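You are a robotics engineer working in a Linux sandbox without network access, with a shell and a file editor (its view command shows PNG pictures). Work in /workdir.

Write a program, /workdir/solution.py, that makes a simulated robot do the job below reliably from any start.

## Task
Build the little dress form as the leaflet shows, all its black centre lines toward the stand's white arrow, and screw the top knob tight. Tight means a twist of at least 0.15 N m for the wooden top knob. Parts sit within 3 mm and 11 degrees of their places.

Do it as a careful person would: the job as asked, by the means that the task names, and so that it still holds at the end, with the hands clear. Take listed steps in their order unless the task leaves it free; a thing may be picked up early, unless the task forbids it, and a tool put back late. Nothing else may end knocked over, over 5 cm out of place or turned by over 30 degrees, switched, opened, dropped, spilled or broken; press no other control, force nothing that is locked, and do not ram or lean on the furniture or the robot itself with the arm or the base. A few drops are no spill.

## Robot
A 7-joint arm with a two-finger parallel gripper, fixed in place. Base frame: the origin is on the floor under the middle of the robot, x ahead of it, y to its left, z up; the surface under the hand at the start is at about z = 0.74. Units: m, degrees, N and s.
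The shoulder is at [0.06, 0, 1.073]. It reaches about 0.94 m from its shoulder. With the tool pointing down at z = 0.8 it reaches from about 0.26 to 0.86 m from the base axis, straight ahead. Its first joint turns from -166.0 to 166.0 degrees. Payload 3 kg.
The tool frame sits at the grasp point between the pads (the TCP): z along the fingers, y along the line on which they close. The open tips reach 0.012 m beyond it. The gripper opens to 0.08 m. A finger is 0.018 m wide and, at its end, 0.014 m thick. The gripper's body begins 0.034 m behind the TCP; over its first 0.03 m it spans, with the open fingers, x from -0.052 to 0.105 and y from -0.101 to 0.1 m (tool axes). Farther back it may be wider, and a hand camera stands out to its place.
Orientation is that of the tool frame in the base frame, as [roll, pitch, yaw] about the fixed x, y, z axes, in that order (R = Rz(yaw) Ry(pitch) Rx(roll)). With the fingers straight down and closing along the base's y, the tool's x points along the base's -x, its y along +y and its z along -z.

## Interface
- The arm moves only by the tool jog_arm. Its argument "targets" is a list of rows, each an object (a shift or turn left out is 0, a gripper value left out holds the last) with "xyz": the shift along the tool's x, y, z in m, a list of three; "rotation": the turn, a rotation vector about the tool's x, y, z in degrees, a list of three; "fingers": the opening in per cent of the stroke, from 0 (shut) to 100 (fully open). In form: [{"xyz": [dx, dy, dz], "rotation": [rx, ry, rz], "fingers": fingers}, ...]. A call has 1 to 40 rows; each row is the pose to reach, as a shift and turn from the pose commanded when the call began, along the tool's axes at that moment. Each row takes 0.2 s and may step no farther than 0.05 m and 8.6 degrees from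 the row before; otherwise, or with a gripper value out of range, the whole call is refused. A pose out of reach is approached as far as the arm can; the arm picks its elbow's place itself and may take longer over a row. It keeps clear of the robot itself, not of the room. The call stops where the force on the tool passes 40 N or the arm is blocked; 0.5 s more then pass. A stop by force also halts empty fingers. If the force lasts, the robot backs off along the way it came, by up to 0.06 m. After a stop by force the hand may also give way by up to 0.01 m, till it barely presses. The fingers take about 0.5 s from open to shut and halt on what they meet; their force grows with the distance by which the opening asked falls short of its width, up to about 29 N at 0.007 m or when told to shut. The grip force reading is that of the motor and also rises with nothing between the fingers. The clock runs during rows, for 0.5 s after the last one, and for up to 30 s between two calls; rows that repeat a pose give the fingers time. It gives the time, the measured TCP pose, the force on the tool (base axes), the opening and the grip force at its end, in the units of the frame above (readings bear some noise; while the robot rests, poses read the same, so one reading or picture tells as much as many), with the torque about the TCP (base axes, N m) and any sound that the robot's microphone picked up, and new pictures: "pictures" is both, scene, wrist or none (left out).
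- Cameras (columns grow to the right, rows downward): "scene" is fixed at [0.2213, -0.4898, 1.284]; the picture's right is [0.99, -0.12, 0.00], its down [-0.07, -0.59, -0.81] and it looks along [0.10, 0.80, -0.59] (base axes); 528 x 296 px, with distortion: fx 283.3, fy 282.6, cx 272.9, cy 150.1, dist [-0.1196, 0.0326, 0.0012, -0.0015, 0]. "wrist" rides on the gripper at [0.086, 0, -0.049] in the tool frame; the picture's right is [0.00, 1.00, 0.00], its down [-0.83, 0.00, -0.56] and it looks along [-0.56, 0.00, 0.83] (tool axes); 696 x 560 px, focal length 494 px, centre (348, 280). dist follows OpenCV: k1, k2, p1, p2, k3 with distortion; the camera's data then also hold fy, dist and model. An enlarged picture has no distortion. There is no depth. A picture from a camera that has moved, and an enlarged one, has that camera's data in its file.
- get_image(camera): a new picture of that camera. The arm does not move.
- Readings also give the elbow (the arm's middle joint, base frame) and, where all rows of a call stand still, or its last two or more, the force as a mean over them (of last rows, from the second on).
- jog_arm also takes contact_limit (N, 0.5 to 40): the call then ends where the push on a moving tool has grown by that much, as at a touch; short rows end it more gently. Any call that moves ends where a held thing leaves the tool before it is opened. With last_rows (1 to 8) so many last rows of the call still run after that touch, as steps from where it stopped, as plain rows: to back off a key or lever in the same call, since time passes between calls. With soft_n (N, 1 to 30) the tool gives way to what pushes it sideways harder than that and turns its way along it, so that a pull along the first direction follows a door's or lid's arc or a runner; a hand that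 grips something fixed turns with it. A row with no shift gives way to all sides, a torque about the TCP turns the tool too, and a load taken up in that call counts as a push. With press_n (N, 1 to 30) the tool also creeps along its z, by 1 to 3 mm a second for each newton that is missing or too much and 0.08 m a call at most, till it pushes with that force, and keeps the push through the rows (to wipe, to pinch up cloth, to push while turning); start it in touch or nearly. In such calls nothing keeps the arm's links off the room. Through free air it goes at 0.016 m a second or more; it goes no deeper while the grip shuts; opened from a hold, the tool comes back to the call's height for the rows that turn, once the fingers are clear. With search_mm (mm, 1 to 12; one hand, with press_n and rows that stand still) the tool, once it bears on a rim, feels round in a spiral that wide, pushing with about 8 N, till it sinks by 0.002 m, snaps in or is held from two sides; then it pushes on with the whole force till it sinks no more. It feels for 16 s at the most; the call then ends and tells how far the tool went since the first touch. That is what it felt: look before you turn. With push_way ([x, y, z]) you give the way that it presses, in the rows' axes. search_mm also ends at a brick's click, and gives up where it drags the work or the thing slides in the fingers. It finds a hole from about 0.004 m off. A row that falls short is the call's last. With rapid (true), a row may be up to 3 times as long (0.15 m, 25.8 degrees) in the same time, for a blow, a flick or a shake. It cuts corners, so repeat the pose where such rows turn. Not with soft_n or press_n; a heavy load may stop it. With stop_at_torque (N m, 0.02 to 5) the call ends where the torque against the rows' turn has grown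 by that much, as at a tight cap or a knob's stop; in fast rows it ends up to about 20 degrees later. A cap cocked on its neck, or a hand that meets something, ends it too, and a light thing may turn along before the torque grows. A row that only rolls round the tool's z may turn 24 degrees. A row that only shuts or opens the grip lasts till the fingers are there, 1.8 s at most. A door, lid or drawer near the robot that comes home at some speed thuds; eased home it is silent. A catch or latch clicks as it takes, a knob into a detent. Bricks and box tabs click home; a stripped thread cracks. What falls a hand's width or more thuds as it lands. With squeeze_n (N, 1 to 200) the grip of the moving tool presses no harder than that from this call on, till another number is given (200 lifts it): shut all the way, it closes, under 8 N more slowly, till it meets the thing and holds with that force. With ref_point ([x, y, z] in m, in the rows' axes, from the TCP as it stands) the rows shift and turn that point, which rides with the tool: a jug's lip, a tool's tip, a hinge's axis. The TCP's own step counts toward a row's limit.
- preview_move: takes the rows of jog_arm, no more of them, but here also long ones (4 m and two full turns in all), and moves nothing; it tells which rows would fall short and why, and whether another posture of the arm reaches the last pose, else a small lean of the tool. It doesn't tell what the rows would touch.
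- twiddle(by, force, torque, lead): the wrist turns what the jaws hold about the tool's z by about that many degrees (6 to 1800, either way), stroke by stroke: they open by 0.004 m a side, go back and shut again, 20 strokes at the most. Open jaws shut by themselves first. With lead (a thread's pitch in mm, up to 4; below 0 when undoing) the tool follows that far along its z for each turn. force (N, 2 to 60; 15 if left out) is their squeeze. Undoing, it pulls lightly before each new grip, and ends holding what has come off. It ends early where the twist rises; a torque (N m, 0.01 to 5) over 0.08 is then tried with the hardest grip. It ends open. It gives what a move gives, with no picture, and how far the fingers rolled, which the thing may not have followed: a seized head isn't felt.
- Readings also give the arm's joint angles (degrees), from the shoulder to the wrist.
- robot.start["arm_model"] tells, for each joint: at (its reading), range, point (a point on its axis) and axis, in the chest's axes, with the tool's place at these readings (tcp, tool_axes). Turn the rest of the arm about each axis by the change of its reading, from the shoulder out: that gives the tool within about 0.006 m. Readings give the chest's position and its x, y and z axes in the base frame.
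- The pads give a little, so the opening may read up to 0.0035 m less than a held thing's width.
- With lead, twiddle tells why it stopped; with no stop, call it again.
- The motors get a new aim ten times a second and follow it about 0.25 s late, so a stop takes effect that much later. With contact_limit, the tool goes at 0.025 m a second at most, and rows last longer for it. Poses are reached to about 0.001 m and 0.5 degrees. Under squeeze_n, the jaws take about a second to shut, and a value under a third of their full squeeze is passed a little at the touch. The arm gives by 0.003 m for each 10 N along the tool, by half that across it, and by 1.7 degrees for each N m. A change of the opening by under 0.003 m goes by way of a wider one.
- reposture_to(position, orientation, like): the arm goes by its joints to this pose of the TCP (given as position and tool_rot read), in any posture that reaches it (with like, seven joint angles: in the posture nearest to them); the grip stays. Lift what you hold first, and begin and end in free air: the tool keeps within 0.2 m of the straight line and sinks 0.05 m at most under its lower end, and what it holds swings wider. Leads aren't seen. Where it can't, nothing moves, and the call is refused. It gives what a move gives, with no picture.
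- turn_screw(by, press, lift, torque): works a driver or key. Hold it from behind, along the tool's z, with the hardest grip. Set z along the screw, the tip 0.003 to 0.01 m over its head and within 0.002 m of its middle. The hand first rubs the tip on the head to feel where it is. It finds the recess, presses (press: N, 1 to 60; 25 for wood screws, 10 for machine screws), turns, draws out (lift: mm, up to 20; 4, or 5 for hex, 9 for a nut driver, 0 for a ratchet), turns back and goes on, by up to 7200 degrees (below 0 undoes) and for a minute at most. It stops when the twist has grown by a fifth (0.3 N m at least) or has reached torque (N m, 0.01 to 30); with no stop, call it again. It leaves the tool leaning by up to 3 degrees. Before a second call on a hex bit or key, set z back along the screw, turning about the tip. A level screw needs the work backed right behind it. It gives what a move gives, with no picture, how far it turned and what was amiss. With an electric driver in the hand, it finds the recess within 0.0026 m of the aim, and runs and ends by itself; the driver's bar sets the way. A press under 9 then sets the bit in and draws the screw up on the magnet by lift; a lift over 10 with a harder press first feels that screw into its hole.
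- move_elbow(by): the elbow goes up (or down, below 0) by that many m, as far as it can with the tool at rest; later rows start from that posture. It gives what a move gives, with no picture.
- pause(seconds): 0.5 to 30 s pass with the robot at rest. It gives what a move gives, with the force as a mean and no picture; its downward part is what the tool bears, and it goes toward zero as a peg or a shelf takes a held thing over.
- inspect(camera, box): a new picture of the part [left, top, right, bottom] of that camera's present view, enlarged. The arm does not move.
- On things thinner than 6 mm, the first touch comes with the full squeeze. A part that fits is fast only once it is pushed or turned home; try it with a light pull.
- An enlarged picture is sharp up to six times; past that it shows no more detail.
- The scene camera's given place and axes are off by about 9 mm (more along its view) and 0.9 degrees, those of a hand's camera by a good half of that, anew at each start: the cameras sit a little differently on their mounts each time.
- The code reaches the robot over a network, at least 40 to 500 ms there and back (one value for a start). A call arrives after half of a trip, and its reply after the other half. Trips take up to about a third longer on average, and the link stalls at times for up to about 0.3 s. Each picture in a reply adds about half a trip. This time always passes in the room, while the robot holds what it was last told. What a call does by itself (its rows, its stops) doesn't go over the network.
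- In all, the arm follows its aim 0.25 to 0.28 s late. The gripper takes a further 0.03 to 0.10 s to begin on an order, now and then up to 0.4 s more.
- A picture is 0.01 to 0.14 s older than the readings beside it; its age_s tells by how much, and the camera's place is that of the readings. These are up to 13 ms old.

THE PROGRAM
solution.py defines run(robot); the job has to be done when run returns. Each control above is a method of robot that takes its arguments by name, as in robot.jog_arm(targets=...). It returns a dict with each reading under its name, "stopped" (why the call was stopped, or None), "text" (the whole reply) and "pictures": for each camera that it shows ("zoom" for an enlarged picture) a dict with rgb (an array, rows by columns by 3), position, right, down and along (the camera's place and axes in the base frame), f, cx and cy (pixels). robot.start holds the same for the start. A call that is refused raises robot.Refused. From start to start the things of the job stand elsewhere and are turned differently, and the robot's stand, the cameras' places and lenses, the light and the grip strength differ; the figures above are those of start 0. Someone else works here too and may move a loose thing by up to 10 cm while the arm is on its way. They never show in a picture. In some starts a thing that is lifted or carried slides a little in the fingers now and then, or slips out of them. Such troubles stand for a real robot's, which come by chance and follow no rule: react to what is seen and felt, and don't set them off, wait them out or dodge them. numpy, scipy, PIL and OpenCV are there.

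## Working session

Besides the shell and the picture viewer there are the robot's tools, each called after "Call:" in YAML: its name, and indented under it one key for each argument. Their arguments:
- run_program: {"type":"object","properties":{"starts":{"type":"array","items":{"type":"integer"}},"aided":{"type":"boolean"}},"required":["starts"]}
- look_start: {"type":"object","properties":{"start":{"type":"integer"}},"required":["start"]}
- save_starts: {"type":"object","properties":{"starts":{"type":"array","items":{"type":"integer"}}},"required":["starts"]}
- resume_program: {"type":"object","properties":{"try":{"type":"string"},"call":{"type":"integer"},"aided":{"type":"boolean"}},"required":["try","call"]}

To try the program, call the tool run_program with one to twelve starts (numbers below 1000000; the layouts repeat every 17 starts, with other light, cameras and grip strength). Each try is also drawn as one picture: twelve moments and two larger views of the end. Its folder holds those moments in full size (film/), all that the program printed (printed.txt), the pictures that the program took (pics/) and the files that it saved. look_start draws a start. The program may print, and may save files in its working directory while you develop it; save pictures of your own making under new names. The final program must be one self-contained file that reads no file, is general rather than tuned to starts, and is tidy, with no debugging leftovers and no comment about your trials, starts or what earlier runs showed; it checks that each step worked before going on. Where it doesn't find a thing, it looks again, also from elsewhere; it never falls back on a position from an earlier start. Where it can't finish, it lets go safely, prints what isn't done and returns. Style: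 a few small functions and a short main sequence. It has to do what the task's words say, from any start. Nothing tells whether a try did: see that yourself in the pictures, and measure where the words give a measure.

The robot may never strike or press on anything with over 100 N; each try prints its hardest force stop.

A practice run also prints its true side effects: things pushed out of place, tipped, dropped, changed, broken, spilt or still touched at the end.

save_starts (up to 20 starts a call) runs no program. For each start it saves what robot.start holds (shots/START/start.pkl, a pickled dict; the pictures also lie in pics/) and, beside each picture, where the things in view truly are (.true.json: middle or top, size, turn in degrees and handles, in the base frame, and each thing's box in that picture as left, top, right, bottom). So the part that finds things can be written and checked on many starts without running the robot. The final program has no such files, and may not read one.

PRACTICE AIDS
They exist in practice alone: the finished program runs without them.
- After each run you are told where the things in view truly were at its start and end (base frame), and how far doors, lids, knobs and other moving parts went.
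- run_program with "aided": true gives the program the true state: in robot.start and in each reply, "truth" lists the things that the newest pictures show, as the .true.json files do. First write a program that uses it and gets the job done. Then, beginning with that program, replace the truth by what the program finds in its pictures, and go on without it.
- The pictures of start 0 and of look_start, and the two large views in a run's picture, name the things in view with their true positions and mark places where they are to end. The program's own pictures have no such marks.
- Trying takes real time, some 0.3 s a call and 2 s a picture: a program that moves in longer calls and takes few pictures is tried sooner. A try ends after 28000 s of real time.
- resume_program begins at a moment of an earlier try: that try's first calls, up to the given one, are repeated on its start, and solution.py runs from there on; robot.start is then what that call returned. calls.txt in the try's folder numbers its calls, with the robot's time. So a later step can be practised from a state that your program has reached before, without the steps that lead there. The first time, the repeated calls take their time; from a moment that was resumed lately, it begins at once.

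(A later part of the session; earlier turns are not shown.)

View /workdir/m.png

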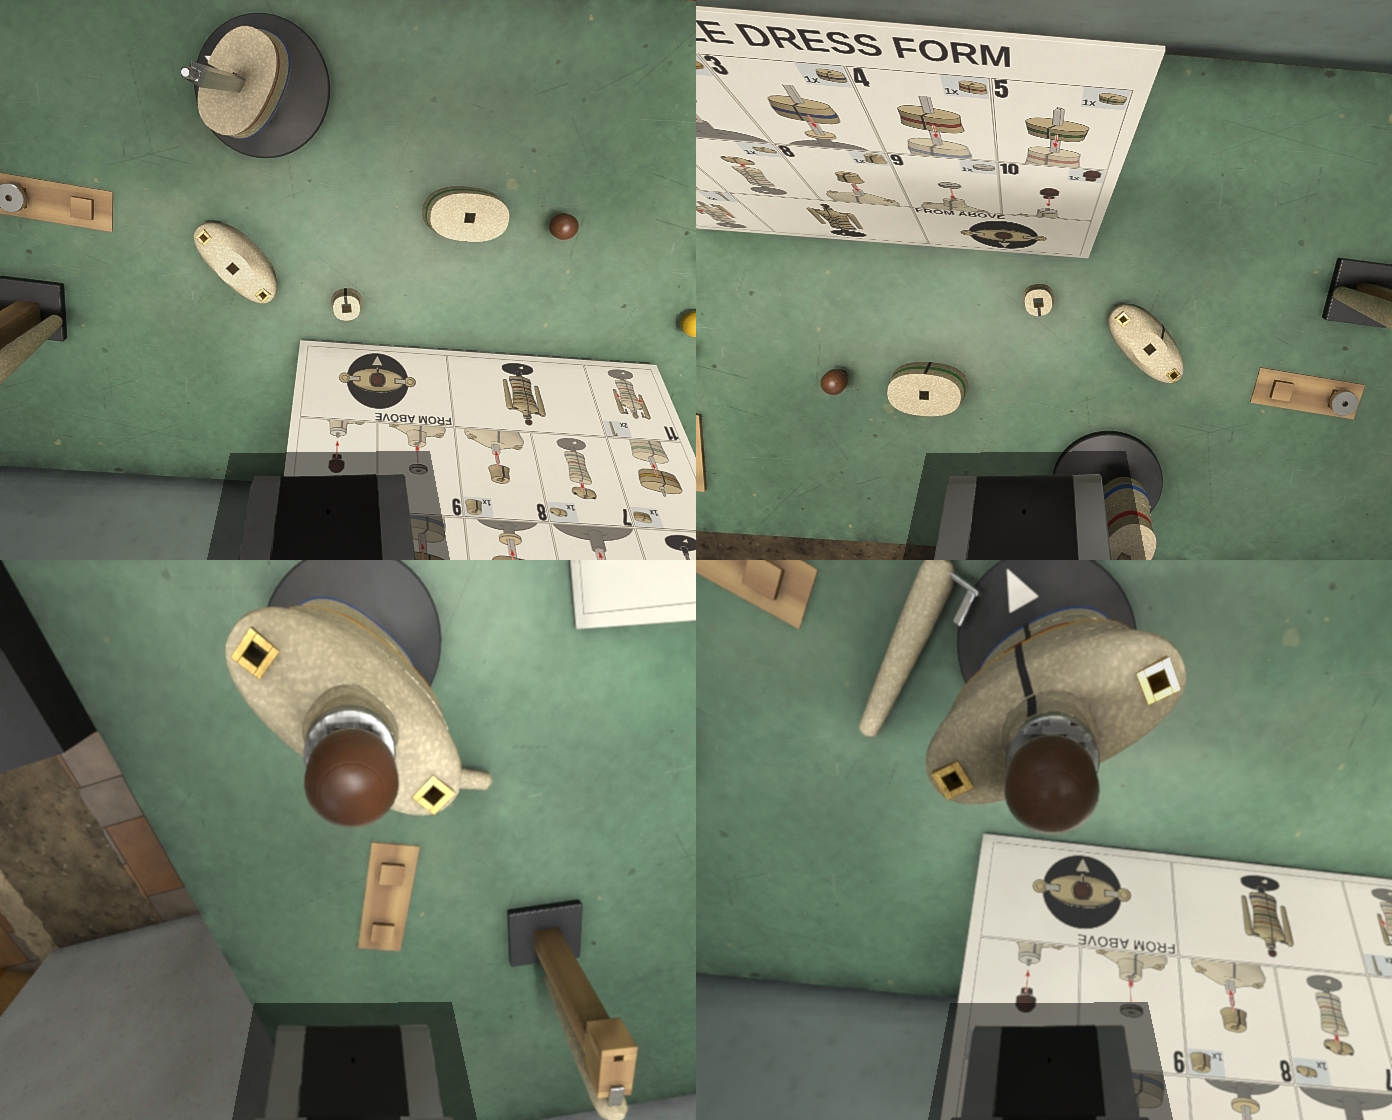

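```bash
cd /workdir; ls; ls src dev runs; wc -l src/*.py
```

```text
dev
lay.py
leaf.png
m.png
m_scene.png
pics
runs
shots
solution.py
src
start0
dev:
aid1.py
aidlib.py
base.py
benches.pkl
build.sh
cal.pkl
core.py
core0.py
data.py
exp2.py
exp3.py
exp4.py
exp5.py
exp6.py
fit.py
m1.py
m2.py
m3.py
m4.py
m5.py
m6.py
m7.py
m8.py
mont.py
mounts.pkl
n1.py
n2.py
n3.py
n4.py
n5.py
reach.py
s0.pkl
show.sh
stitch.py
sub.py
t.py
trace.py
v1.py
v2.py
v3.py
v4.py
z_elbow.py
z_fine.py
z_survey.py

runs:
002_start14
003_start11
004_start0
005_start0
006_start0
007_start17
007_start18
007_start19
007_start20
007_start21
007_start22
007_start23
007_start24
007_start25
008_start17
008_start24
008_start26
008_start27
008_start28
008_start29
008_start30
008_start31
008_start32
008_start33
009_start11
009_start16
009_start45
009_start50
009_start62
010_start0
011_start0
012_start34
012_start35
012_start36
012_start37
012_start38
012_start39
012_start40
012_start41
012_start42
013_start43
013_start44
013_start45
013_start46
013_start47
013_start48
013_start49
013_start50
014_start43
016_start51
016_start55
018_start51
018_start55
019_start55
020_start51
020_start55

src:
a_geometry.py
b_shapes.py
c_vision.py
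d_table.py
e_reach.py
f_hand.py
g_bench.py
h_plan.py
i_job.py
z_run.py
   74 src/a_geometry.py
  125 src/b_shapes.py
  173 src/c_vision.py
  136 src/d_table.py
  117 src/e_reach.py
  123 src/f_hand.py
  206 src/g_bench.py
  115 src/h_plan.py
  220 src/i_job.py
    7 src/z_run.py
 1296 total
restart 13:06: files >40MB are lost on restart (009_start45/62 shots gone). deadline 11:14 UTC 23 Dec
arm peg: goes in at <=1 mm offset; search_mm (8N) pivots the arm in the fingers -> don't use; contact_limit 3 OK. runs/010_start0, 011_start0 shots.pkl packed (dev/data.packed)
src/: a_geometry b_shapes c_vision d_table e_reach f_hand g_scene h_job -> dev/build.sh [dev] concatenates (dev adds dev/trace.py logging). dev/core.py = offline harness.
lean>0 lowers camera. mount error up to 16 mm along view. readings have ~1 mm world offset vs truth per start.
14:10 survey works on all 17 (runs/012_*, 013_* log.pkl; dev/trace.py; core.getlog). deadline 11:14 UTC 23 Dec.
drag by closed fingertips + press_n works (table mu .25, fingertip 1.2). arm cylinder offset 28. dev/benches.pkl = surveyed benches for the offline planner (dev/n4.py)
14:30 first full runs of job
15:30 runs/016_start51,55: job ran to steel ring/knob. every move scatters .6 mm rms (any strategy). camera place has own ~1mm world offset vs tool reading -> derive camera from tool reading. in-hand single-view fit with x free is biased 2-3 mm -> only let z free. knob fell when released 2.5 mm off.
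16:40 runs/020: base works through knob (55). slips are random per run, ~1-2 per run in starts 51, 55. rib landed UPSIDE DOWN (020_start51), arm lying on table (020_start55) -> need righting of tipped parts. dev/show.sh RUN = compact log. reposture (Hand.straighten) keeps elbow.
```

```bash
cd /workdir; cat src/a_geometry.py src/b_shapes.py
```

```text
"""Builds the quarter-scale dress form of the leaflet, guided by the hand camera and by touch."""
import itertools
from contextlib import suppress
from dataclasses import dataclass, replace

import cv2
import numpy as np
from scipy import ndimage
from scipy.spatial import cKDTree
from scipy.spatial.transform import Rotation

MM = 0.001
UP = np.array([0.0, 0.0, 1.0])
TABLE_Z = 0.74
ARM_ROOT = np.array([0.06, 0.0, 1.073])


class Setback(Exception):
    """A step did not work; it may be tried again."""


# ---------------------------------------------------------------- poses (4 x 4 matrices)

def frame(position=(0, 0, 0), turn=(0, 0, 0)):
    """The pose with that position and that rotation vector (degrees)."""
    pose = np.eye(4)
    pose[:3, :3] = Rotation.from_rotvec(np.array(turn, float), degrees=True).as_matrix()
    pose[:3, 3] = position
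    return pose


def upright(xy, z, yaw):
    return frame([xy[0], xy[1], z], [0, 0, yaw])


def apply(pose, points):
    return np.asarray(points, float) @ pose[:3, :3].T + pose[:3, 3]


def inverse(pose):
    return np.linalg.inv(pose)


def raised(pose, height):
    return frame(height * UP) @ pose


def turn_of(pose):
    return Rotation.from_matrix(pose[:3, :3]).as_rotvec(degrees=True)


def bearing(vector):
    return np.degrees(np.arctan2(vector[1], vector[0]))


def toward(angle):
    return np.array([np.cos(np.radians(angle)), np.sin(np.radians(angle)), 0.0])


def wrap(angle, low=-180.0):
    return (angle - low) % 360 + low


def distance(a, b):
    """Horizontal distance between two poses."""
    return np.linalg.norm(a[:2, 3] - b[:2, 3])


def unit(vector):
    return vector / np.linalg.norm(vector)


def tilt(pose):
    return np.degrees(np.arccos(np.clip(abs(pose[2, 2]), 0, 1)))


# ---------------------------------------------------------------- what the things look like
# Sizes are in mm; a thing's x points to its front and its z up from its foot.
# A paint is two tones (see `tones`), relative to the table cloth: as it looks dull and in glare.

def paint(*tone, glare=None):
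    return np.array([*tone, *(glare or tone)], float)


LINEN, BLACK, HOLE = paint(0.33, 0.5, 0), paint(-0.55, 0.42, 0.1), paint(-0.48, 0.6, -0.12)
BEECH, WALNUT, BORE = paint(0.13, 0.71, -0.12), paint(-0.2, 1.03, -0.1), paint(-0.25, 0.72, -0.1)
IRON, WHITE, POST = paint(-0.2, 0.37, 0.19), paint(0.47, 0.38, 0.17), paint(-0.3, 0.1, 0.05, glare=(0.2, 0.3, 0.15))
BRASS, STEEL = paint(0, 0.75, -0.5, glare=(0.6, 0.45, 0)), paint(0, 0.37, 0.17, glare=(0.55, 0.37, 0.17))
BLUE, RED, GREEN, YELLOW = paint(0, -0.2, 0.75), paint(-0.05, 1.9, 0), paint(-0.1, -0.3, -0.35), paint(0.25, 0.8, -0.65)
SHADE = paint(-0.42, -0.06, -0.03)


class Shape:
    """A pile of flat painted plates. Drawn from the lowest up, they hide one another rightly."""

    def __init__(self, plates):
        self.plates = plates
        self.heights = MM * np.array([z for z, _, _ in plates], float)
        self.paints = np.array([colour for _, _, colour in plates], np.float32)
        self.points = MM * np.vstack([np.column_stack([rim, np.full(len(rim), z)]) for z, rim, _ in plates])
        self.starts = np.cumsum([0] + [len(rim) for _, rim, _ in plates])
        self.high = self.points.max(0)
        self.corners = np.array(list(itertools.product(*zip(self.points.min(0), self.high))))
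        rims = np.split(self.points, self.starts[1:-1])
        dense = np.vstack([np.vstack(np.linspace(rim, np.roll(rim, 1, 0), 2 + 36 // len(rim))) for rim in rims])[::-1]
        self.cloud = dense[np.unique(np.round(dense / (4 * MM)) @ [1, 1e3, 1e6], return_index=True)[1]]

    def carrying(self, loads):
        """This shape together with others, given as (shape, nearly upright pose on this one)."""
        moved = [(z + pose[2, 3] / MM, rim @ pose[:2, :2].T + z * pose[:2, 2] + pose[:2, 3] / MM, colour)
                 for shape, pose in loads for z, rim, colour in shape.plates]
        return Shape(self.plates + moved)


def oval(a, b, power=2.0):
    rays = np.array([toward(angle)[:2] for angle in range(0, 360, 10)])
    return rays / np.sum(abs(rays) ** power, 1, keepdims=True) ** (1 / power) * [a, b]


def oblong(a, b):
    return np.array([[a, b], [-a, b], [-a, -b], [a, -b]], float)


def loft(profile, rim, colour, at=(0, 0)):
    """Plates through rows of (height, half depth, half width); steep walls lie in shade."""
    heights, depths, widths = np.array(profile, float).T
    z = np.linspace(heights[0], heights[-1], int(np.ptp(heights) / 0.75) + 2)
    a, b = np.interp(z, heights, depths), np.interp(z, heights, widths)
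    shade = 1 - np.sin(np.arctan(-np.gradient((a + b) / 2, z))).clip(0)
    shade[-1] = 0
    return [(z[i], rim(a[i], b[i]) + at, colour + shade[i] * SHADE) for i in range(len(z))]


def block(a, b, low, high, colour, at=(0, 0)):
    return loft([(low, a, b), (high, a, b)], oblong, colour, at)


def turned(profile, colour, at=(0, 0)):
    return loft([(z, radius, radius) for z, radius in profile], oval, colour, at)


def section(profile, band=None, line_on_top=True):
    """A linen slice of the body, with its band, its black centre line and its square hole."""
    top, plates = profile[-1][0], []
    for z, rim, colour in loft(profile, lambda a, b: oval(a, b, 2.5), LINEN):
        if band is not None and abs(z - top / 2) < 2.6:
            colour = colour - LINEN + band
        front = rim[:, 0].max()
        back = 5.5 if line_on_top else front - (3 if z < top else 0)
        plates += [(z, rim, colour), (z, oblong((front - back) / 2, 1.6) + [(front + back) / 2, 0], BLACK)]
    return plates + [(top, oblong(5.5, 5.5), HOLE)]


def ring(radius, bore, colour):
    return turned([(0, radius), (6, radius)], colour) + [(6, oval(bore, bore), BORE)]


def socket(y):
    return block(6.2, 6.2, 17, 25, BRASS, (0, y)) + [(25, oblong(3.5, 3.5) + (0, y), HOLE)]


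SHAPES = {name: Shape(plates) for name, plates in {
    'brass ring': ring(22.5, 7.5, BRASS),
    'hip': section([(0, 27, 44), (18, 28, 46), (36, 25.5, 42)], BLUE),
    'waist': section([(0, 25.5, 42), (16, 24, 39), (32, 24.5, 40)], RED),
    'rib': section([(0, 24.5, 40), (14, 26, 42), (28, 27.5, 44.5)], GREEN),
    'chest': section([(0, 27.5, 44.5), (16, 29, 48), (32, 27, 49)], YELLOW),
    'shoulder': section([(0, 27, 49), (6, 26, 50), (13, 24, 55), (18, 22, 53), (24, 18, 38), (30, 14, 18)],
                        line_on_top=False) + socket(43) + socket(-43),
    'neck': section([(0, 16, 17.5), (8, 14.5, 15), (20, 14.5, 14.5)]),
    'steel ring': ring(15, 3.5, STEEL),
    'knob': turned([(0, 8), (10, 8), (14, 13.5), (23.5, 13.5), (28.5, 9), (31, 2)], WALNUT),
    'arm': turned([(-136, 7), (-70, 10.3), (-10, 12), (0, 11), (7, 5)], LINEN, (28, 0))
           + block(11, 4.6, 0.5, 2.3, STEEL, (7.5, 0)) + block(3, 3, -20, 0.4, STEEL),
    'stand': turned([(0, 66), (5, 66), (20, 10.5), (50, 10.5)], IRON)
             + [(15, np.array([[60, 0], [35, 11], [35, -11]]), WHITE)]
             + loft([(50, 5, 5), (228, 5, 5), (232, 3, 3)], oblong, POST)
             + turned([(232, 3), (246, 3), (249, 1.8)], STEEL),
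    'ring rest': block(62.5, 22, 0, 2, BEECH) + block(11, 11, 2, 8, BEECH, (-32, 0)) + block(11, 11, 2, 8, BEECH, (37.5, 0)),
    'arm rest': block(34, 34, 0, 8, IRON) + block(11, 11, 8, 134, BEECH) + block(27, 12, 134, 160, BEECH),
}.items()}
ARMS = ('first arm', 'second arm')
SHAPES.update(dict.fromkeys(ARMS, SHAPES.pop('arm')))


@dataclass(eq=False)
class Thing:
    """A shape at a pose, and how well its edges agreed with the pictures there (0 to 1)."""
    shape: Shape
    pose: np.ndarray
    agreement: float = 0.0

    @property
    def place(self):
        return self.pose[:3, 3]

    @property
    def cloud(self):
        return apply(self.pose, self.shape.cloud)
```

```bash
cd /workdir; cat src/c_vision.py src/d_table.py
```

```text
# ---------------------------------------------------------------- fitting shapes to pictures

def tones(rgb):
    """Brightness, redness and blueness as logarithms, so that a change of light only shifts them."""
    red, green, blue = np.moveaxis(np.log(np.asarray(rgb, np.float32) + 12), -1, 0)
    return np.stack([(red + green + blue) / 5, 2 * (red - green), 1.2 * (blue - green)], -1)


def sample(image, spots):
    return cv2.remap(image, spots.astype(np.float32), None, cv2.INTER_LINEAR)


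@dataclass
class View:
    """A picture in tones, the pixels that no finger hides (`seen`), and the camera that took it."""
    image: np.ndarray
    seen: np.ndarray
    camera: np.ndarray
    focal: float
    centre: np.ndarray

    def pixels(self, points):
        local = (points - self.camera[:3, 3]) @ self.camera[:3, :3]
        return self.centre + self.focal * local[..., :2] / np.maximum(local[..., 2:], 0.005)

    def shows(self, points):
        return sample(self.seen, self.pixels(np.atleast_2d(points))[None])[0] > 0

    def window(self, points, grain, margin):
        """The part of the picture around the points, with pixels no finer than `grain` there."""
        native = np.median(np.linalg.norm(points - self.camera[:3, 3], axis=1)) / self.focal
        scale = min(1.0, native / grain)
        spots = self.pixels(points)
        low = np.maximum(spots.min(0) - margin / scale, 0).astype(int)
        high = np.minimum(spots.max(0) + margin / scale, self.seen.shape[::-1]).astype(int)
        if min(high - low) * scale < 8:
            return None
        image, seen = (cv2.resize(layer[low[1]:high[1], low[0]:high[0]], None, fx=scale, fy=scale,
                                  interpolation=cv2.INTER_AREA) for layer in (self.image, self.seen))
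        return View(image, seen, self.camera, self.focal * scale, (self.centre - low + 0.5) * scale - 0.5)


def draw(things, view, fine=2):
    """How the view would show the things on the cloth: paints, and each pixel's height on the first thing."""
    size, plates = np.array(view.seen.shape[::-1]), []
    for thing in things:
        bounds = view.pixels(apply(thing.pose, thing.shape.corners))
        if all(bounds.max(0) > 0) and all(bounds.min(0) < size):
            shape = thing.shape
            spots = (((view.pixels(apply(thing.pose, shape.points)) + 0.5) * fine - 0.5) * 16).round().astype(np.int32)
            plates += [(thing.place[2] + z, spots[a:b], colour, z if thing is things[0] else np.nan)
                       for z, a, b, colour in zip(shape.heights, shape.starts, shape.starts[1:], shape.paints)
                       if thing.place[2] + z < view.camera[2, 3] - 0.02]
    plates.sort(key=lambda plate: plate[0])
    canvas = np.zeros(fine * size[::-1], np.uint16)
    for number, plate in enumerate(plates, 1):
        cv2.fillConvexPoly(canvas, plate[1], number, shift=4)
    paints = np.array([np.zeros(6)] + [plate[2] for plate in plates], np.float32)
    heights = np.array([np.nan] + [plate[3] for plate in plates])
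    topmost = cv2.dilate(canvas, np.ones((fine + 2, fine + 2)))[fine // 2::fine, fine // 2::fine]
    return cv2.resize(paints.take(canvas, 0), None, fx=1 / fine, fy=1 / fine, interpolation=cv2.INTER_LINEAR), heights[topmost]


def outline(drawn, usable):
    """Pixels on the sharp edges of a drawing, and the direction across each."""
    dx, dy = (cv2.Sobel(drawn, -1, *order, scale=1 / 8) for order in ((1, 0), (0, 1)))
    xx, xy, yy = (np.einsum('rck,rck->rc', a, b) for a, b in ((dx, dx), (dx, dy), (dy, dy)))
    strength = np.hypot(xx - yy, 2 * xy)
    rows, columns = np.nonzero((strength > 0.14 ** 2) & usable)
    angle = np.arctan2(2 * xy[rows, columns], (xx - yy)[rows, columns]) / 2
    spots, normals = np.column_stack([columns, rows]), np.column_stack([np.cos(angle), np.sin(angle)])
    if not len(spots):
        return spots, normals
    crest = strength[rows, columns] >= sample(strength, spots[:, None] + [[-1], [1]] * normals[:, None]).max(1)
    return spots[crest], normals[crest]


@dataclass
class Edges:
    """Points on a thing's edges, and the lines of a view on which they were found."""
    view: View
    points: np.ndarray
    normals: np.ndarray
    found: np.ndarray
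    weights: np.ndarray
    agreement: np.ndarray


def match_edges(thing, around, view, grain, reach):
    """Seeks each drawn edge of the thing in the picture, up to `reach` pixels to either side."""
    view = view.window(thing.cloud, grain, reach + 6)
    if view is None:
        return None
    drawn, heights = draw([thing, *around], view)
    drawn = cv2.GaussianBlur(drawn, (0, 0), 0.7)
    spots, normals = outline(drawn, np.isfinite(heights) & (cv2.erode(view.seen, np.ones((5, 5)), borderValue=0) > 0))
    if len(spots) < 12:
        return None

    def slopes(image, half):
        return np.diff(sample(image, spots[:, None] + np.arange(-half, half + 1)[:, None] * normals[:, None]), axis=1)

    wanted = np.stack([slopes(drawn[..., :3], 2), slopes(drawn[..., 3:], 2)])
    wanted /= np.linalg.norm(wanted, axis=(2, 3), keepdims=True) + 0.01
    shown = slopes(cv2.GaussianBlur(view.image, (0, 0), 0.6), reach + 2)
    shown = np.lib.stride_tricks.sliding_window_view(shown, 4, axis=1)
    overlap = np.einsum('lnkc,nsck->lns', wanted, shown).max(0)
    likeness = overlap / np.sqrt((shown ** 2).sum((2, 3)) + 0.06 ** 2)
    shifts, each = np.arange(-reach, reach + 1), np.arange(len(spots))
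    best = np.argmax(likeness + 0.3 * np.tanh(3 * overlap) - 0.2 * (shifts / reach) ** 2, 1).clip(1, 2 * reach - 1)
    left, peak, right = (overlap[each, best + k] for k in (-1, 0, 1))
    shift = shifts[best] + np.clip((right - left) / np.maximum(4 * peak - 2 * left - 2 * right, 1e-6), -1, 1)
    camera = inverse(thing.pose) @ view.camera
    rays = np.column_stack([(spots - view.centre) / view.focal, np.ones(len(spots))]) @ camera[:3, :3].T
    points = camera[:3, 3] + rays * ((heights[spots[:, 1], spots[:, 0]] - camera[2, 3]) / rays[:, 2])[:, None]
    weights = np.clip(2 * likeness[each, best] - 0.8, 0, 1) * min(1, 100 / len(spots))
    return Edges(view, points, normals, spots + shift[:, None] * normals, weights, likeness[:, reach].clip(0))


def edge_equations(edges, pose, pivot, camera):
    """The misses in pixels, and their slopes by a step (mm, degrees) of the pivot and of the camera."""
    seen = apply(inverse(camera) @ pose, edges.points)
    flat = seen[:, :2] / seen[:, 2:]
    misses = np.sum((edges.view.centre + edges.view.focal * flat - edges.found) * edges.normals, 1)
    slope = np.column_stack([edges.normals, -np.sum(edges.normals * flat, 1)]) * edges.view.focal / seen[:, 2:]
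    own, lever = slope @ camera[:3, :3].T @ pivot[:3, :3], apply(inverse(pivot) @ pose, edges.points)
    degree = np.radians(1)
    return misses, np.hstack([own * MM, np.cross(lever, own) * degree, -slope * MM, -np.cross(seen, slope) * degree])


def nudge(step):
    return frame(step[:3] * MM, step[3:])


FIXED, ON_TABLE, ROUND_ON_TABLE = (0,) * 6, (20, 20, 0, 0, 0, 20), (20, 20, 0, 0, 0, 0)
CAMERA_PLAY = (6, 6, 12, 1, 1, 1)
WIDE = ((2.5 * MM, 10), (2 * MM, 7))
ROUGH = ((2 * MM, 5), (1.2 * MM, 3), (0.8 * MM, 2))
FINE = ((2 * MM, 5), (1.2 * MM, 4), (0.6 * MM, 4), (0.3 * MM, 3), (0.3 * MM, 2))


def adjust(things, views, stages, play=ON_TABLE, around=(), pivot=None, camera_play=FIXED):
    """Moves the things, and the camera on its mount, till the drawn edges lie on the pictured ones.

    A play is the freedom along and about the axes of the pivot, in mm and degrees. Returns the
    camera's step and the evidence: above 0 where more edges were found than missed.
    """
    starts, pivots = [t.pose for t in things], [t.pose if pivot is None else pivot for t in things]
    scale, steps = np.array([*play * len(things), *camera_play], float), np.zeros(6 * len(things) + 6)
    shift = np.eye(4)
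    for grain, reach in stages:
        matches = [(i, view.camera, edges) for i, thing in enumerate(things) for view in views
                   if (edges := match_edges(thing, [t for t in (*things, *around) if t is not thing],
                                            replace(view, camera=view.camera @ shift), grain, reach))]
        for tolerance in (reach / 2, reach / 3, reach / 4, reach / 4):
            normal, pull = np.eye(len(steps)), -steps
            for i, camera, edges in matches:
                own = np.r_[6 * i:6 * i + 6, len(steps) - 6:len(steps)]
                misses, slopes = edge_equations(edges, things[i].pose, pivots[i], camera @ shift)
                slopes, weights = slopes * scale[own], edges.weights / (1 + (misses / tolerance) ** 2)
                normal[np.ix_(own, own)] += slopes.T * weights @ slopes
                pull[own] -= slopes.T * weights @ misses
            steps = steps + np.linalg.solve(normal, pull)
            *moves, shift = (nudge(step) for step in (steps * scale).reshape(-1, 6))
            for thing, start, centre, move in zip(things, starts, pivots, moves):
                thing.pose = centre @ move @ inverse(centre) @ start
    evidence = 0.0
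    for i, thing in enumerate(things):
        agreement = np.concatenate([np.zeros(5)] + [edges.agreement for j, _, edges in matches if j == i])
        thing.agreement, evidence = agreement.mean(), evidence + np.sum(agreement - 0.45)
    return shift, evidence


# ---------------------------------------------------------------- the table and what stands on it

CELL, LEAFLET_SLOPE = 4 * MM, 0.5
CELLS = np.stack(np.meshgrid(np.arange(-0.6, 1.15, CELL), np.arange(-0.7, 1.15, CELL), [TABLE_Z + 15 * MM]), -1)[:, :, 0]


def disc(cells):
    return cv2.getStructuringElement(cv2.MORPH_ELLIPSE, (cells, cells))


class Table:
    """A chart of the table: its edges, and where the pictures show bare cloth or something unknown."""

    def __init__(self, views, known=()):
        hues = [cv2.GaussianBlur(view.image[..., 1:], (0, 0), 1.2) for view in views]
        every = np.vstack([hue[::4, ::4].reshape(-1, 2) for hue in hues])
        self.cloth = np.median(every[every[:, 0] < np.percentile(every[:, 0], 12) + 0.07], 0)
        self.bare, looked = np.zeros((2, *CELLS.shape[:2]), bool)
        for view, hue in zip(views, hues):
            spots, seen = view.pixels(CELLS), view.seen.copy()
            green = (hue[..., 0] < self.cloth[0] + 0.19) & (abs(hue[..., 1] - self.cloth[1]) < 0.12) & (seen > 0)
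            self.bare |= cv2.morphologyEx(sample(green.astype(np.uint8), spots), cv2.MORPH_OPEN, disc(4)) > 0
            for thing in known:
                cover = cv2.convexHull(view.pixels(thing.cloud).astype(np.int32))
                cv2.fillConvexPoly(seen, cover, 0)
            looked |= cv2.erode(sample(seen, spots), disc(7)) > 0
        self.find_edges()
        local = apply(inverse(self.pose), CELLS)[..., :2]
        self.inside = np.all((local > 2 * CELL) & (local < self.size - 2 * CELL), -1)
        self.covered = cv2.morphologyEx((self.inside & looked & ~self.bare).astype(np.uint8), cv2.MORPH_OPEN, disc(3))

    def find_edges(self):
        """The table's pose (at its near right corner, x into its depth) and size, as far as seen."""
        pieces, _ = ndimage.label(self.bare)
        cloth = CELLS[pieces == np.argmax(np.bincount(pieces[self.bare]))]
        rim = cv2.approxPolyDP(cv2.convexHull(cloth[:, :2].astype(np.float32)), 2 * CELL, True)[:, 0]
        sides = np.roll(rim, -1, 0) - rim
        inward = np.column_stack([-sides[:, 1], sides[:, 0]])
        facing = np.sum(inward * (rim - ARM_ROOT[:2]), 1) > 0
        turn = upright((0, 0), TABLE_Z, bearing(inward[np.argmax(np.linalg.norm(sides, axis=1) * facing)]))
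        local = apply(inverse(turn), cloth)[:, :2]
        self.pose, self.size = turn @ frame([*local.min(0), 0]), np.ptp(local, axis=0)

    def holds(self, points):
        """Whether the points lie over the table, well away from its edges."""
        local = apply(inverse(self.pose), points)[:, :2]
        return np.all((local > 0.03) & (local < self.size - 0.03))

    def blobs(self):
        """The middle and the half width of everything that covers the cloth."""
        width = cv2.GaussianBlur(cv2.distanceTransform(self.covered, cv2.DIST_L2, 5) * CELL, (0, 0), 1)
        peaks, count = ndimage.label((width >= cv2.dilate(width, disc(11))) & (width > CELL))
        found = []
        for k in np.argsort(-np.array(ndimage.maximum(width, peaks, range(1, count + 1)))) + 1:
            middle = np.array([*CELLS[peaks == k].mean(0)[:2], TABLE_Z])
            if all(np.linalg.norm(middle - other) > 0.02 for other, _ in found):
                found.append((middle, width[peaks == k].max()))
        return found

    def walls(self):
        """Points on walls, which may stand at all edges but the near one."""
        (depth, length), heights = self.size, np.arange(0, 0.7, 0.025)
        foot = [(x, y) for x in np.arange(-0.3, depth, 0.015) for y in (0, length)]
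        foot += [(depth, y) for y in np.arange(0, length, 0.015)]
        return apply(self.pose, [(x, y, z) for x, y in foot for z in heights])

    def clutter(self):
        """Points on unknown things: small ones are low, a large one is a leaflet that leans back."""
        pieces, count = ndimage.label(self.covered)
        clouds = [np.zeros((0, 3))]
        for k in range(1, count + 1):
            local = apply(inverse(self.pose), CELLS[pieces == k]) * [1, 1, 0] + 0.025 * UP
            if len(local) * CELL ** 2 > 0.012:
                strips = ((local[:, 1] - local[:, 1].min()) / (2 * CELL)).astype(int)
                feet = ndimage.grey_opening(ndimage.minimum(local[:, 0], strips, np.arange(strips.max() + 1)), 7)
                local = [(foot + z * LEAFLET_SLOPE, local[:, 1].min() + (2 * strip + 1) * CELL, z)
                         for strip, foot in enumerate(feet) for z in np.arange(0, 0.28, 2 * CELL)]
            clouds.append(apply(self.pose, local))
        return np.vstack(clouds)


def guess_poses(shape, yaws, spot, views):
    """For each yaw, how much the shape resembles the steepest view near a spot, and at which pose."""
    top, radius = spot + min(shape.high[2], 0.025) * UP, max(shape.high[:2])
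    rim = np.array([toward(angle) for angle in range(0, 360, 45)])
    view = max(views, key=lambda v: v.shows(top + radius * rim).mean() - np.linalg.norm((v.camera[:3, 3] - spot)[:2]))
    window = view.window(top + (0.03 + 1.5 * radius) * rim, radius / 20, 2)
    if window is None:
        return []
    guesses, body = [], shape.cloud[shape.cloud[:, 2] < 0.04]
    for yaw in yaws:
        pose = upright(spot, spot[2], yaw)
        spots = window.pixels(apply(pose, body))
        low, high = np.maximum(spots.min(0) - 3, 0).astype(int), np.maximum(spots.max(0) + 4, 0).astype(int)
        drawn = draw([Thing(shape, pose)], window, 1)[0][low[1]:high[1], low[0]:high[0]]
        if min(drawn.shape[:2]) < 8:
            continue
        pattern = cv2.GaussianBlur(drawn[..., :3] + drawn[..., 3:], (0, 0), 0.7)
        _, likeness, _, corner = cv2.minMaxLoc(cv2.matchTemplate(window.image, pattern, cv2.TM_CCOEFF_NORMED))
        ray = window.camera[:3, :3] @ [*(window.pixels(top) + corner - low - window.centre) / window.focal, 1]
        place = window.camera[:3, 3] + ray * (top[2] - window.camera[2, 3]) / ray[2]
        guesses.append((likeness, upright(place, spot[2], yaw), view))
    return sorted(guesses, key=lambda guess: -guess[0])


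def hue_miss(thing, view, cloth):
    """How far the hues inside the thing's outline are from its own."""
    window = view.window(thing.cloud, 1.5 * MM, 2)
    if window is None:
        return 1.0
    drawn, heights = draw([thing], window, 1)
    inside = cv2.erode(np.isfinite(heights) * window.seen, disc(5)) > 0
    misses = np.linalg.norm(drawn[inside].reshape(-1, 2, 3)[..., 1:] - (window.image[inside][:, None, 1:] - cloth), axis=2)
    return np.median(np.append(misses.min(1), 1))


def candidates(shape, is_round, blobs, views, cloth):
    """The shape, fitted in one view at each of the blobs that resemble it most."""
    half_width = min(np.ptp(shape.cloud[shape.cloud[:, 2] < 0.02, :2], axis=0)) / 2
    yaws, play = ([0], ROUND_ON_TABLE) if is_round else (range(0, 360, 12), ON_TABLE)
    guesses = [guess for spot, width in blobs if 0.3 < width / half_width < 1.7
               for guess in guess_poses(shape, yaws, spot, views)[:1]]
    guesses.sort(key=lambda guess: hue_miss(Thing(shape, guess[1]), guess[2], cloth) - guess[0])
    for _, pose, view in guesses[:4]:
        thing = Thing(shape, pose)
        adjust([thing], [view], ROUGH[:2], play)
        if thing.agreement > 0.25 and hue_miss(thing, view, cloth) < 0.35:
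            yield thing


def best_facing(thing, facings, views, play):
    """The thing fitted to all views, in the best of the turns in which it looks alike."""
    turns = [Thing(thing.shape, thing.pose @ frame(turn=[0, 0, facing])) for facing in facings]
    return max(turns, key=lambda turned_thing: adjust([turned_thing], views, ROUGH, play)[1])
```

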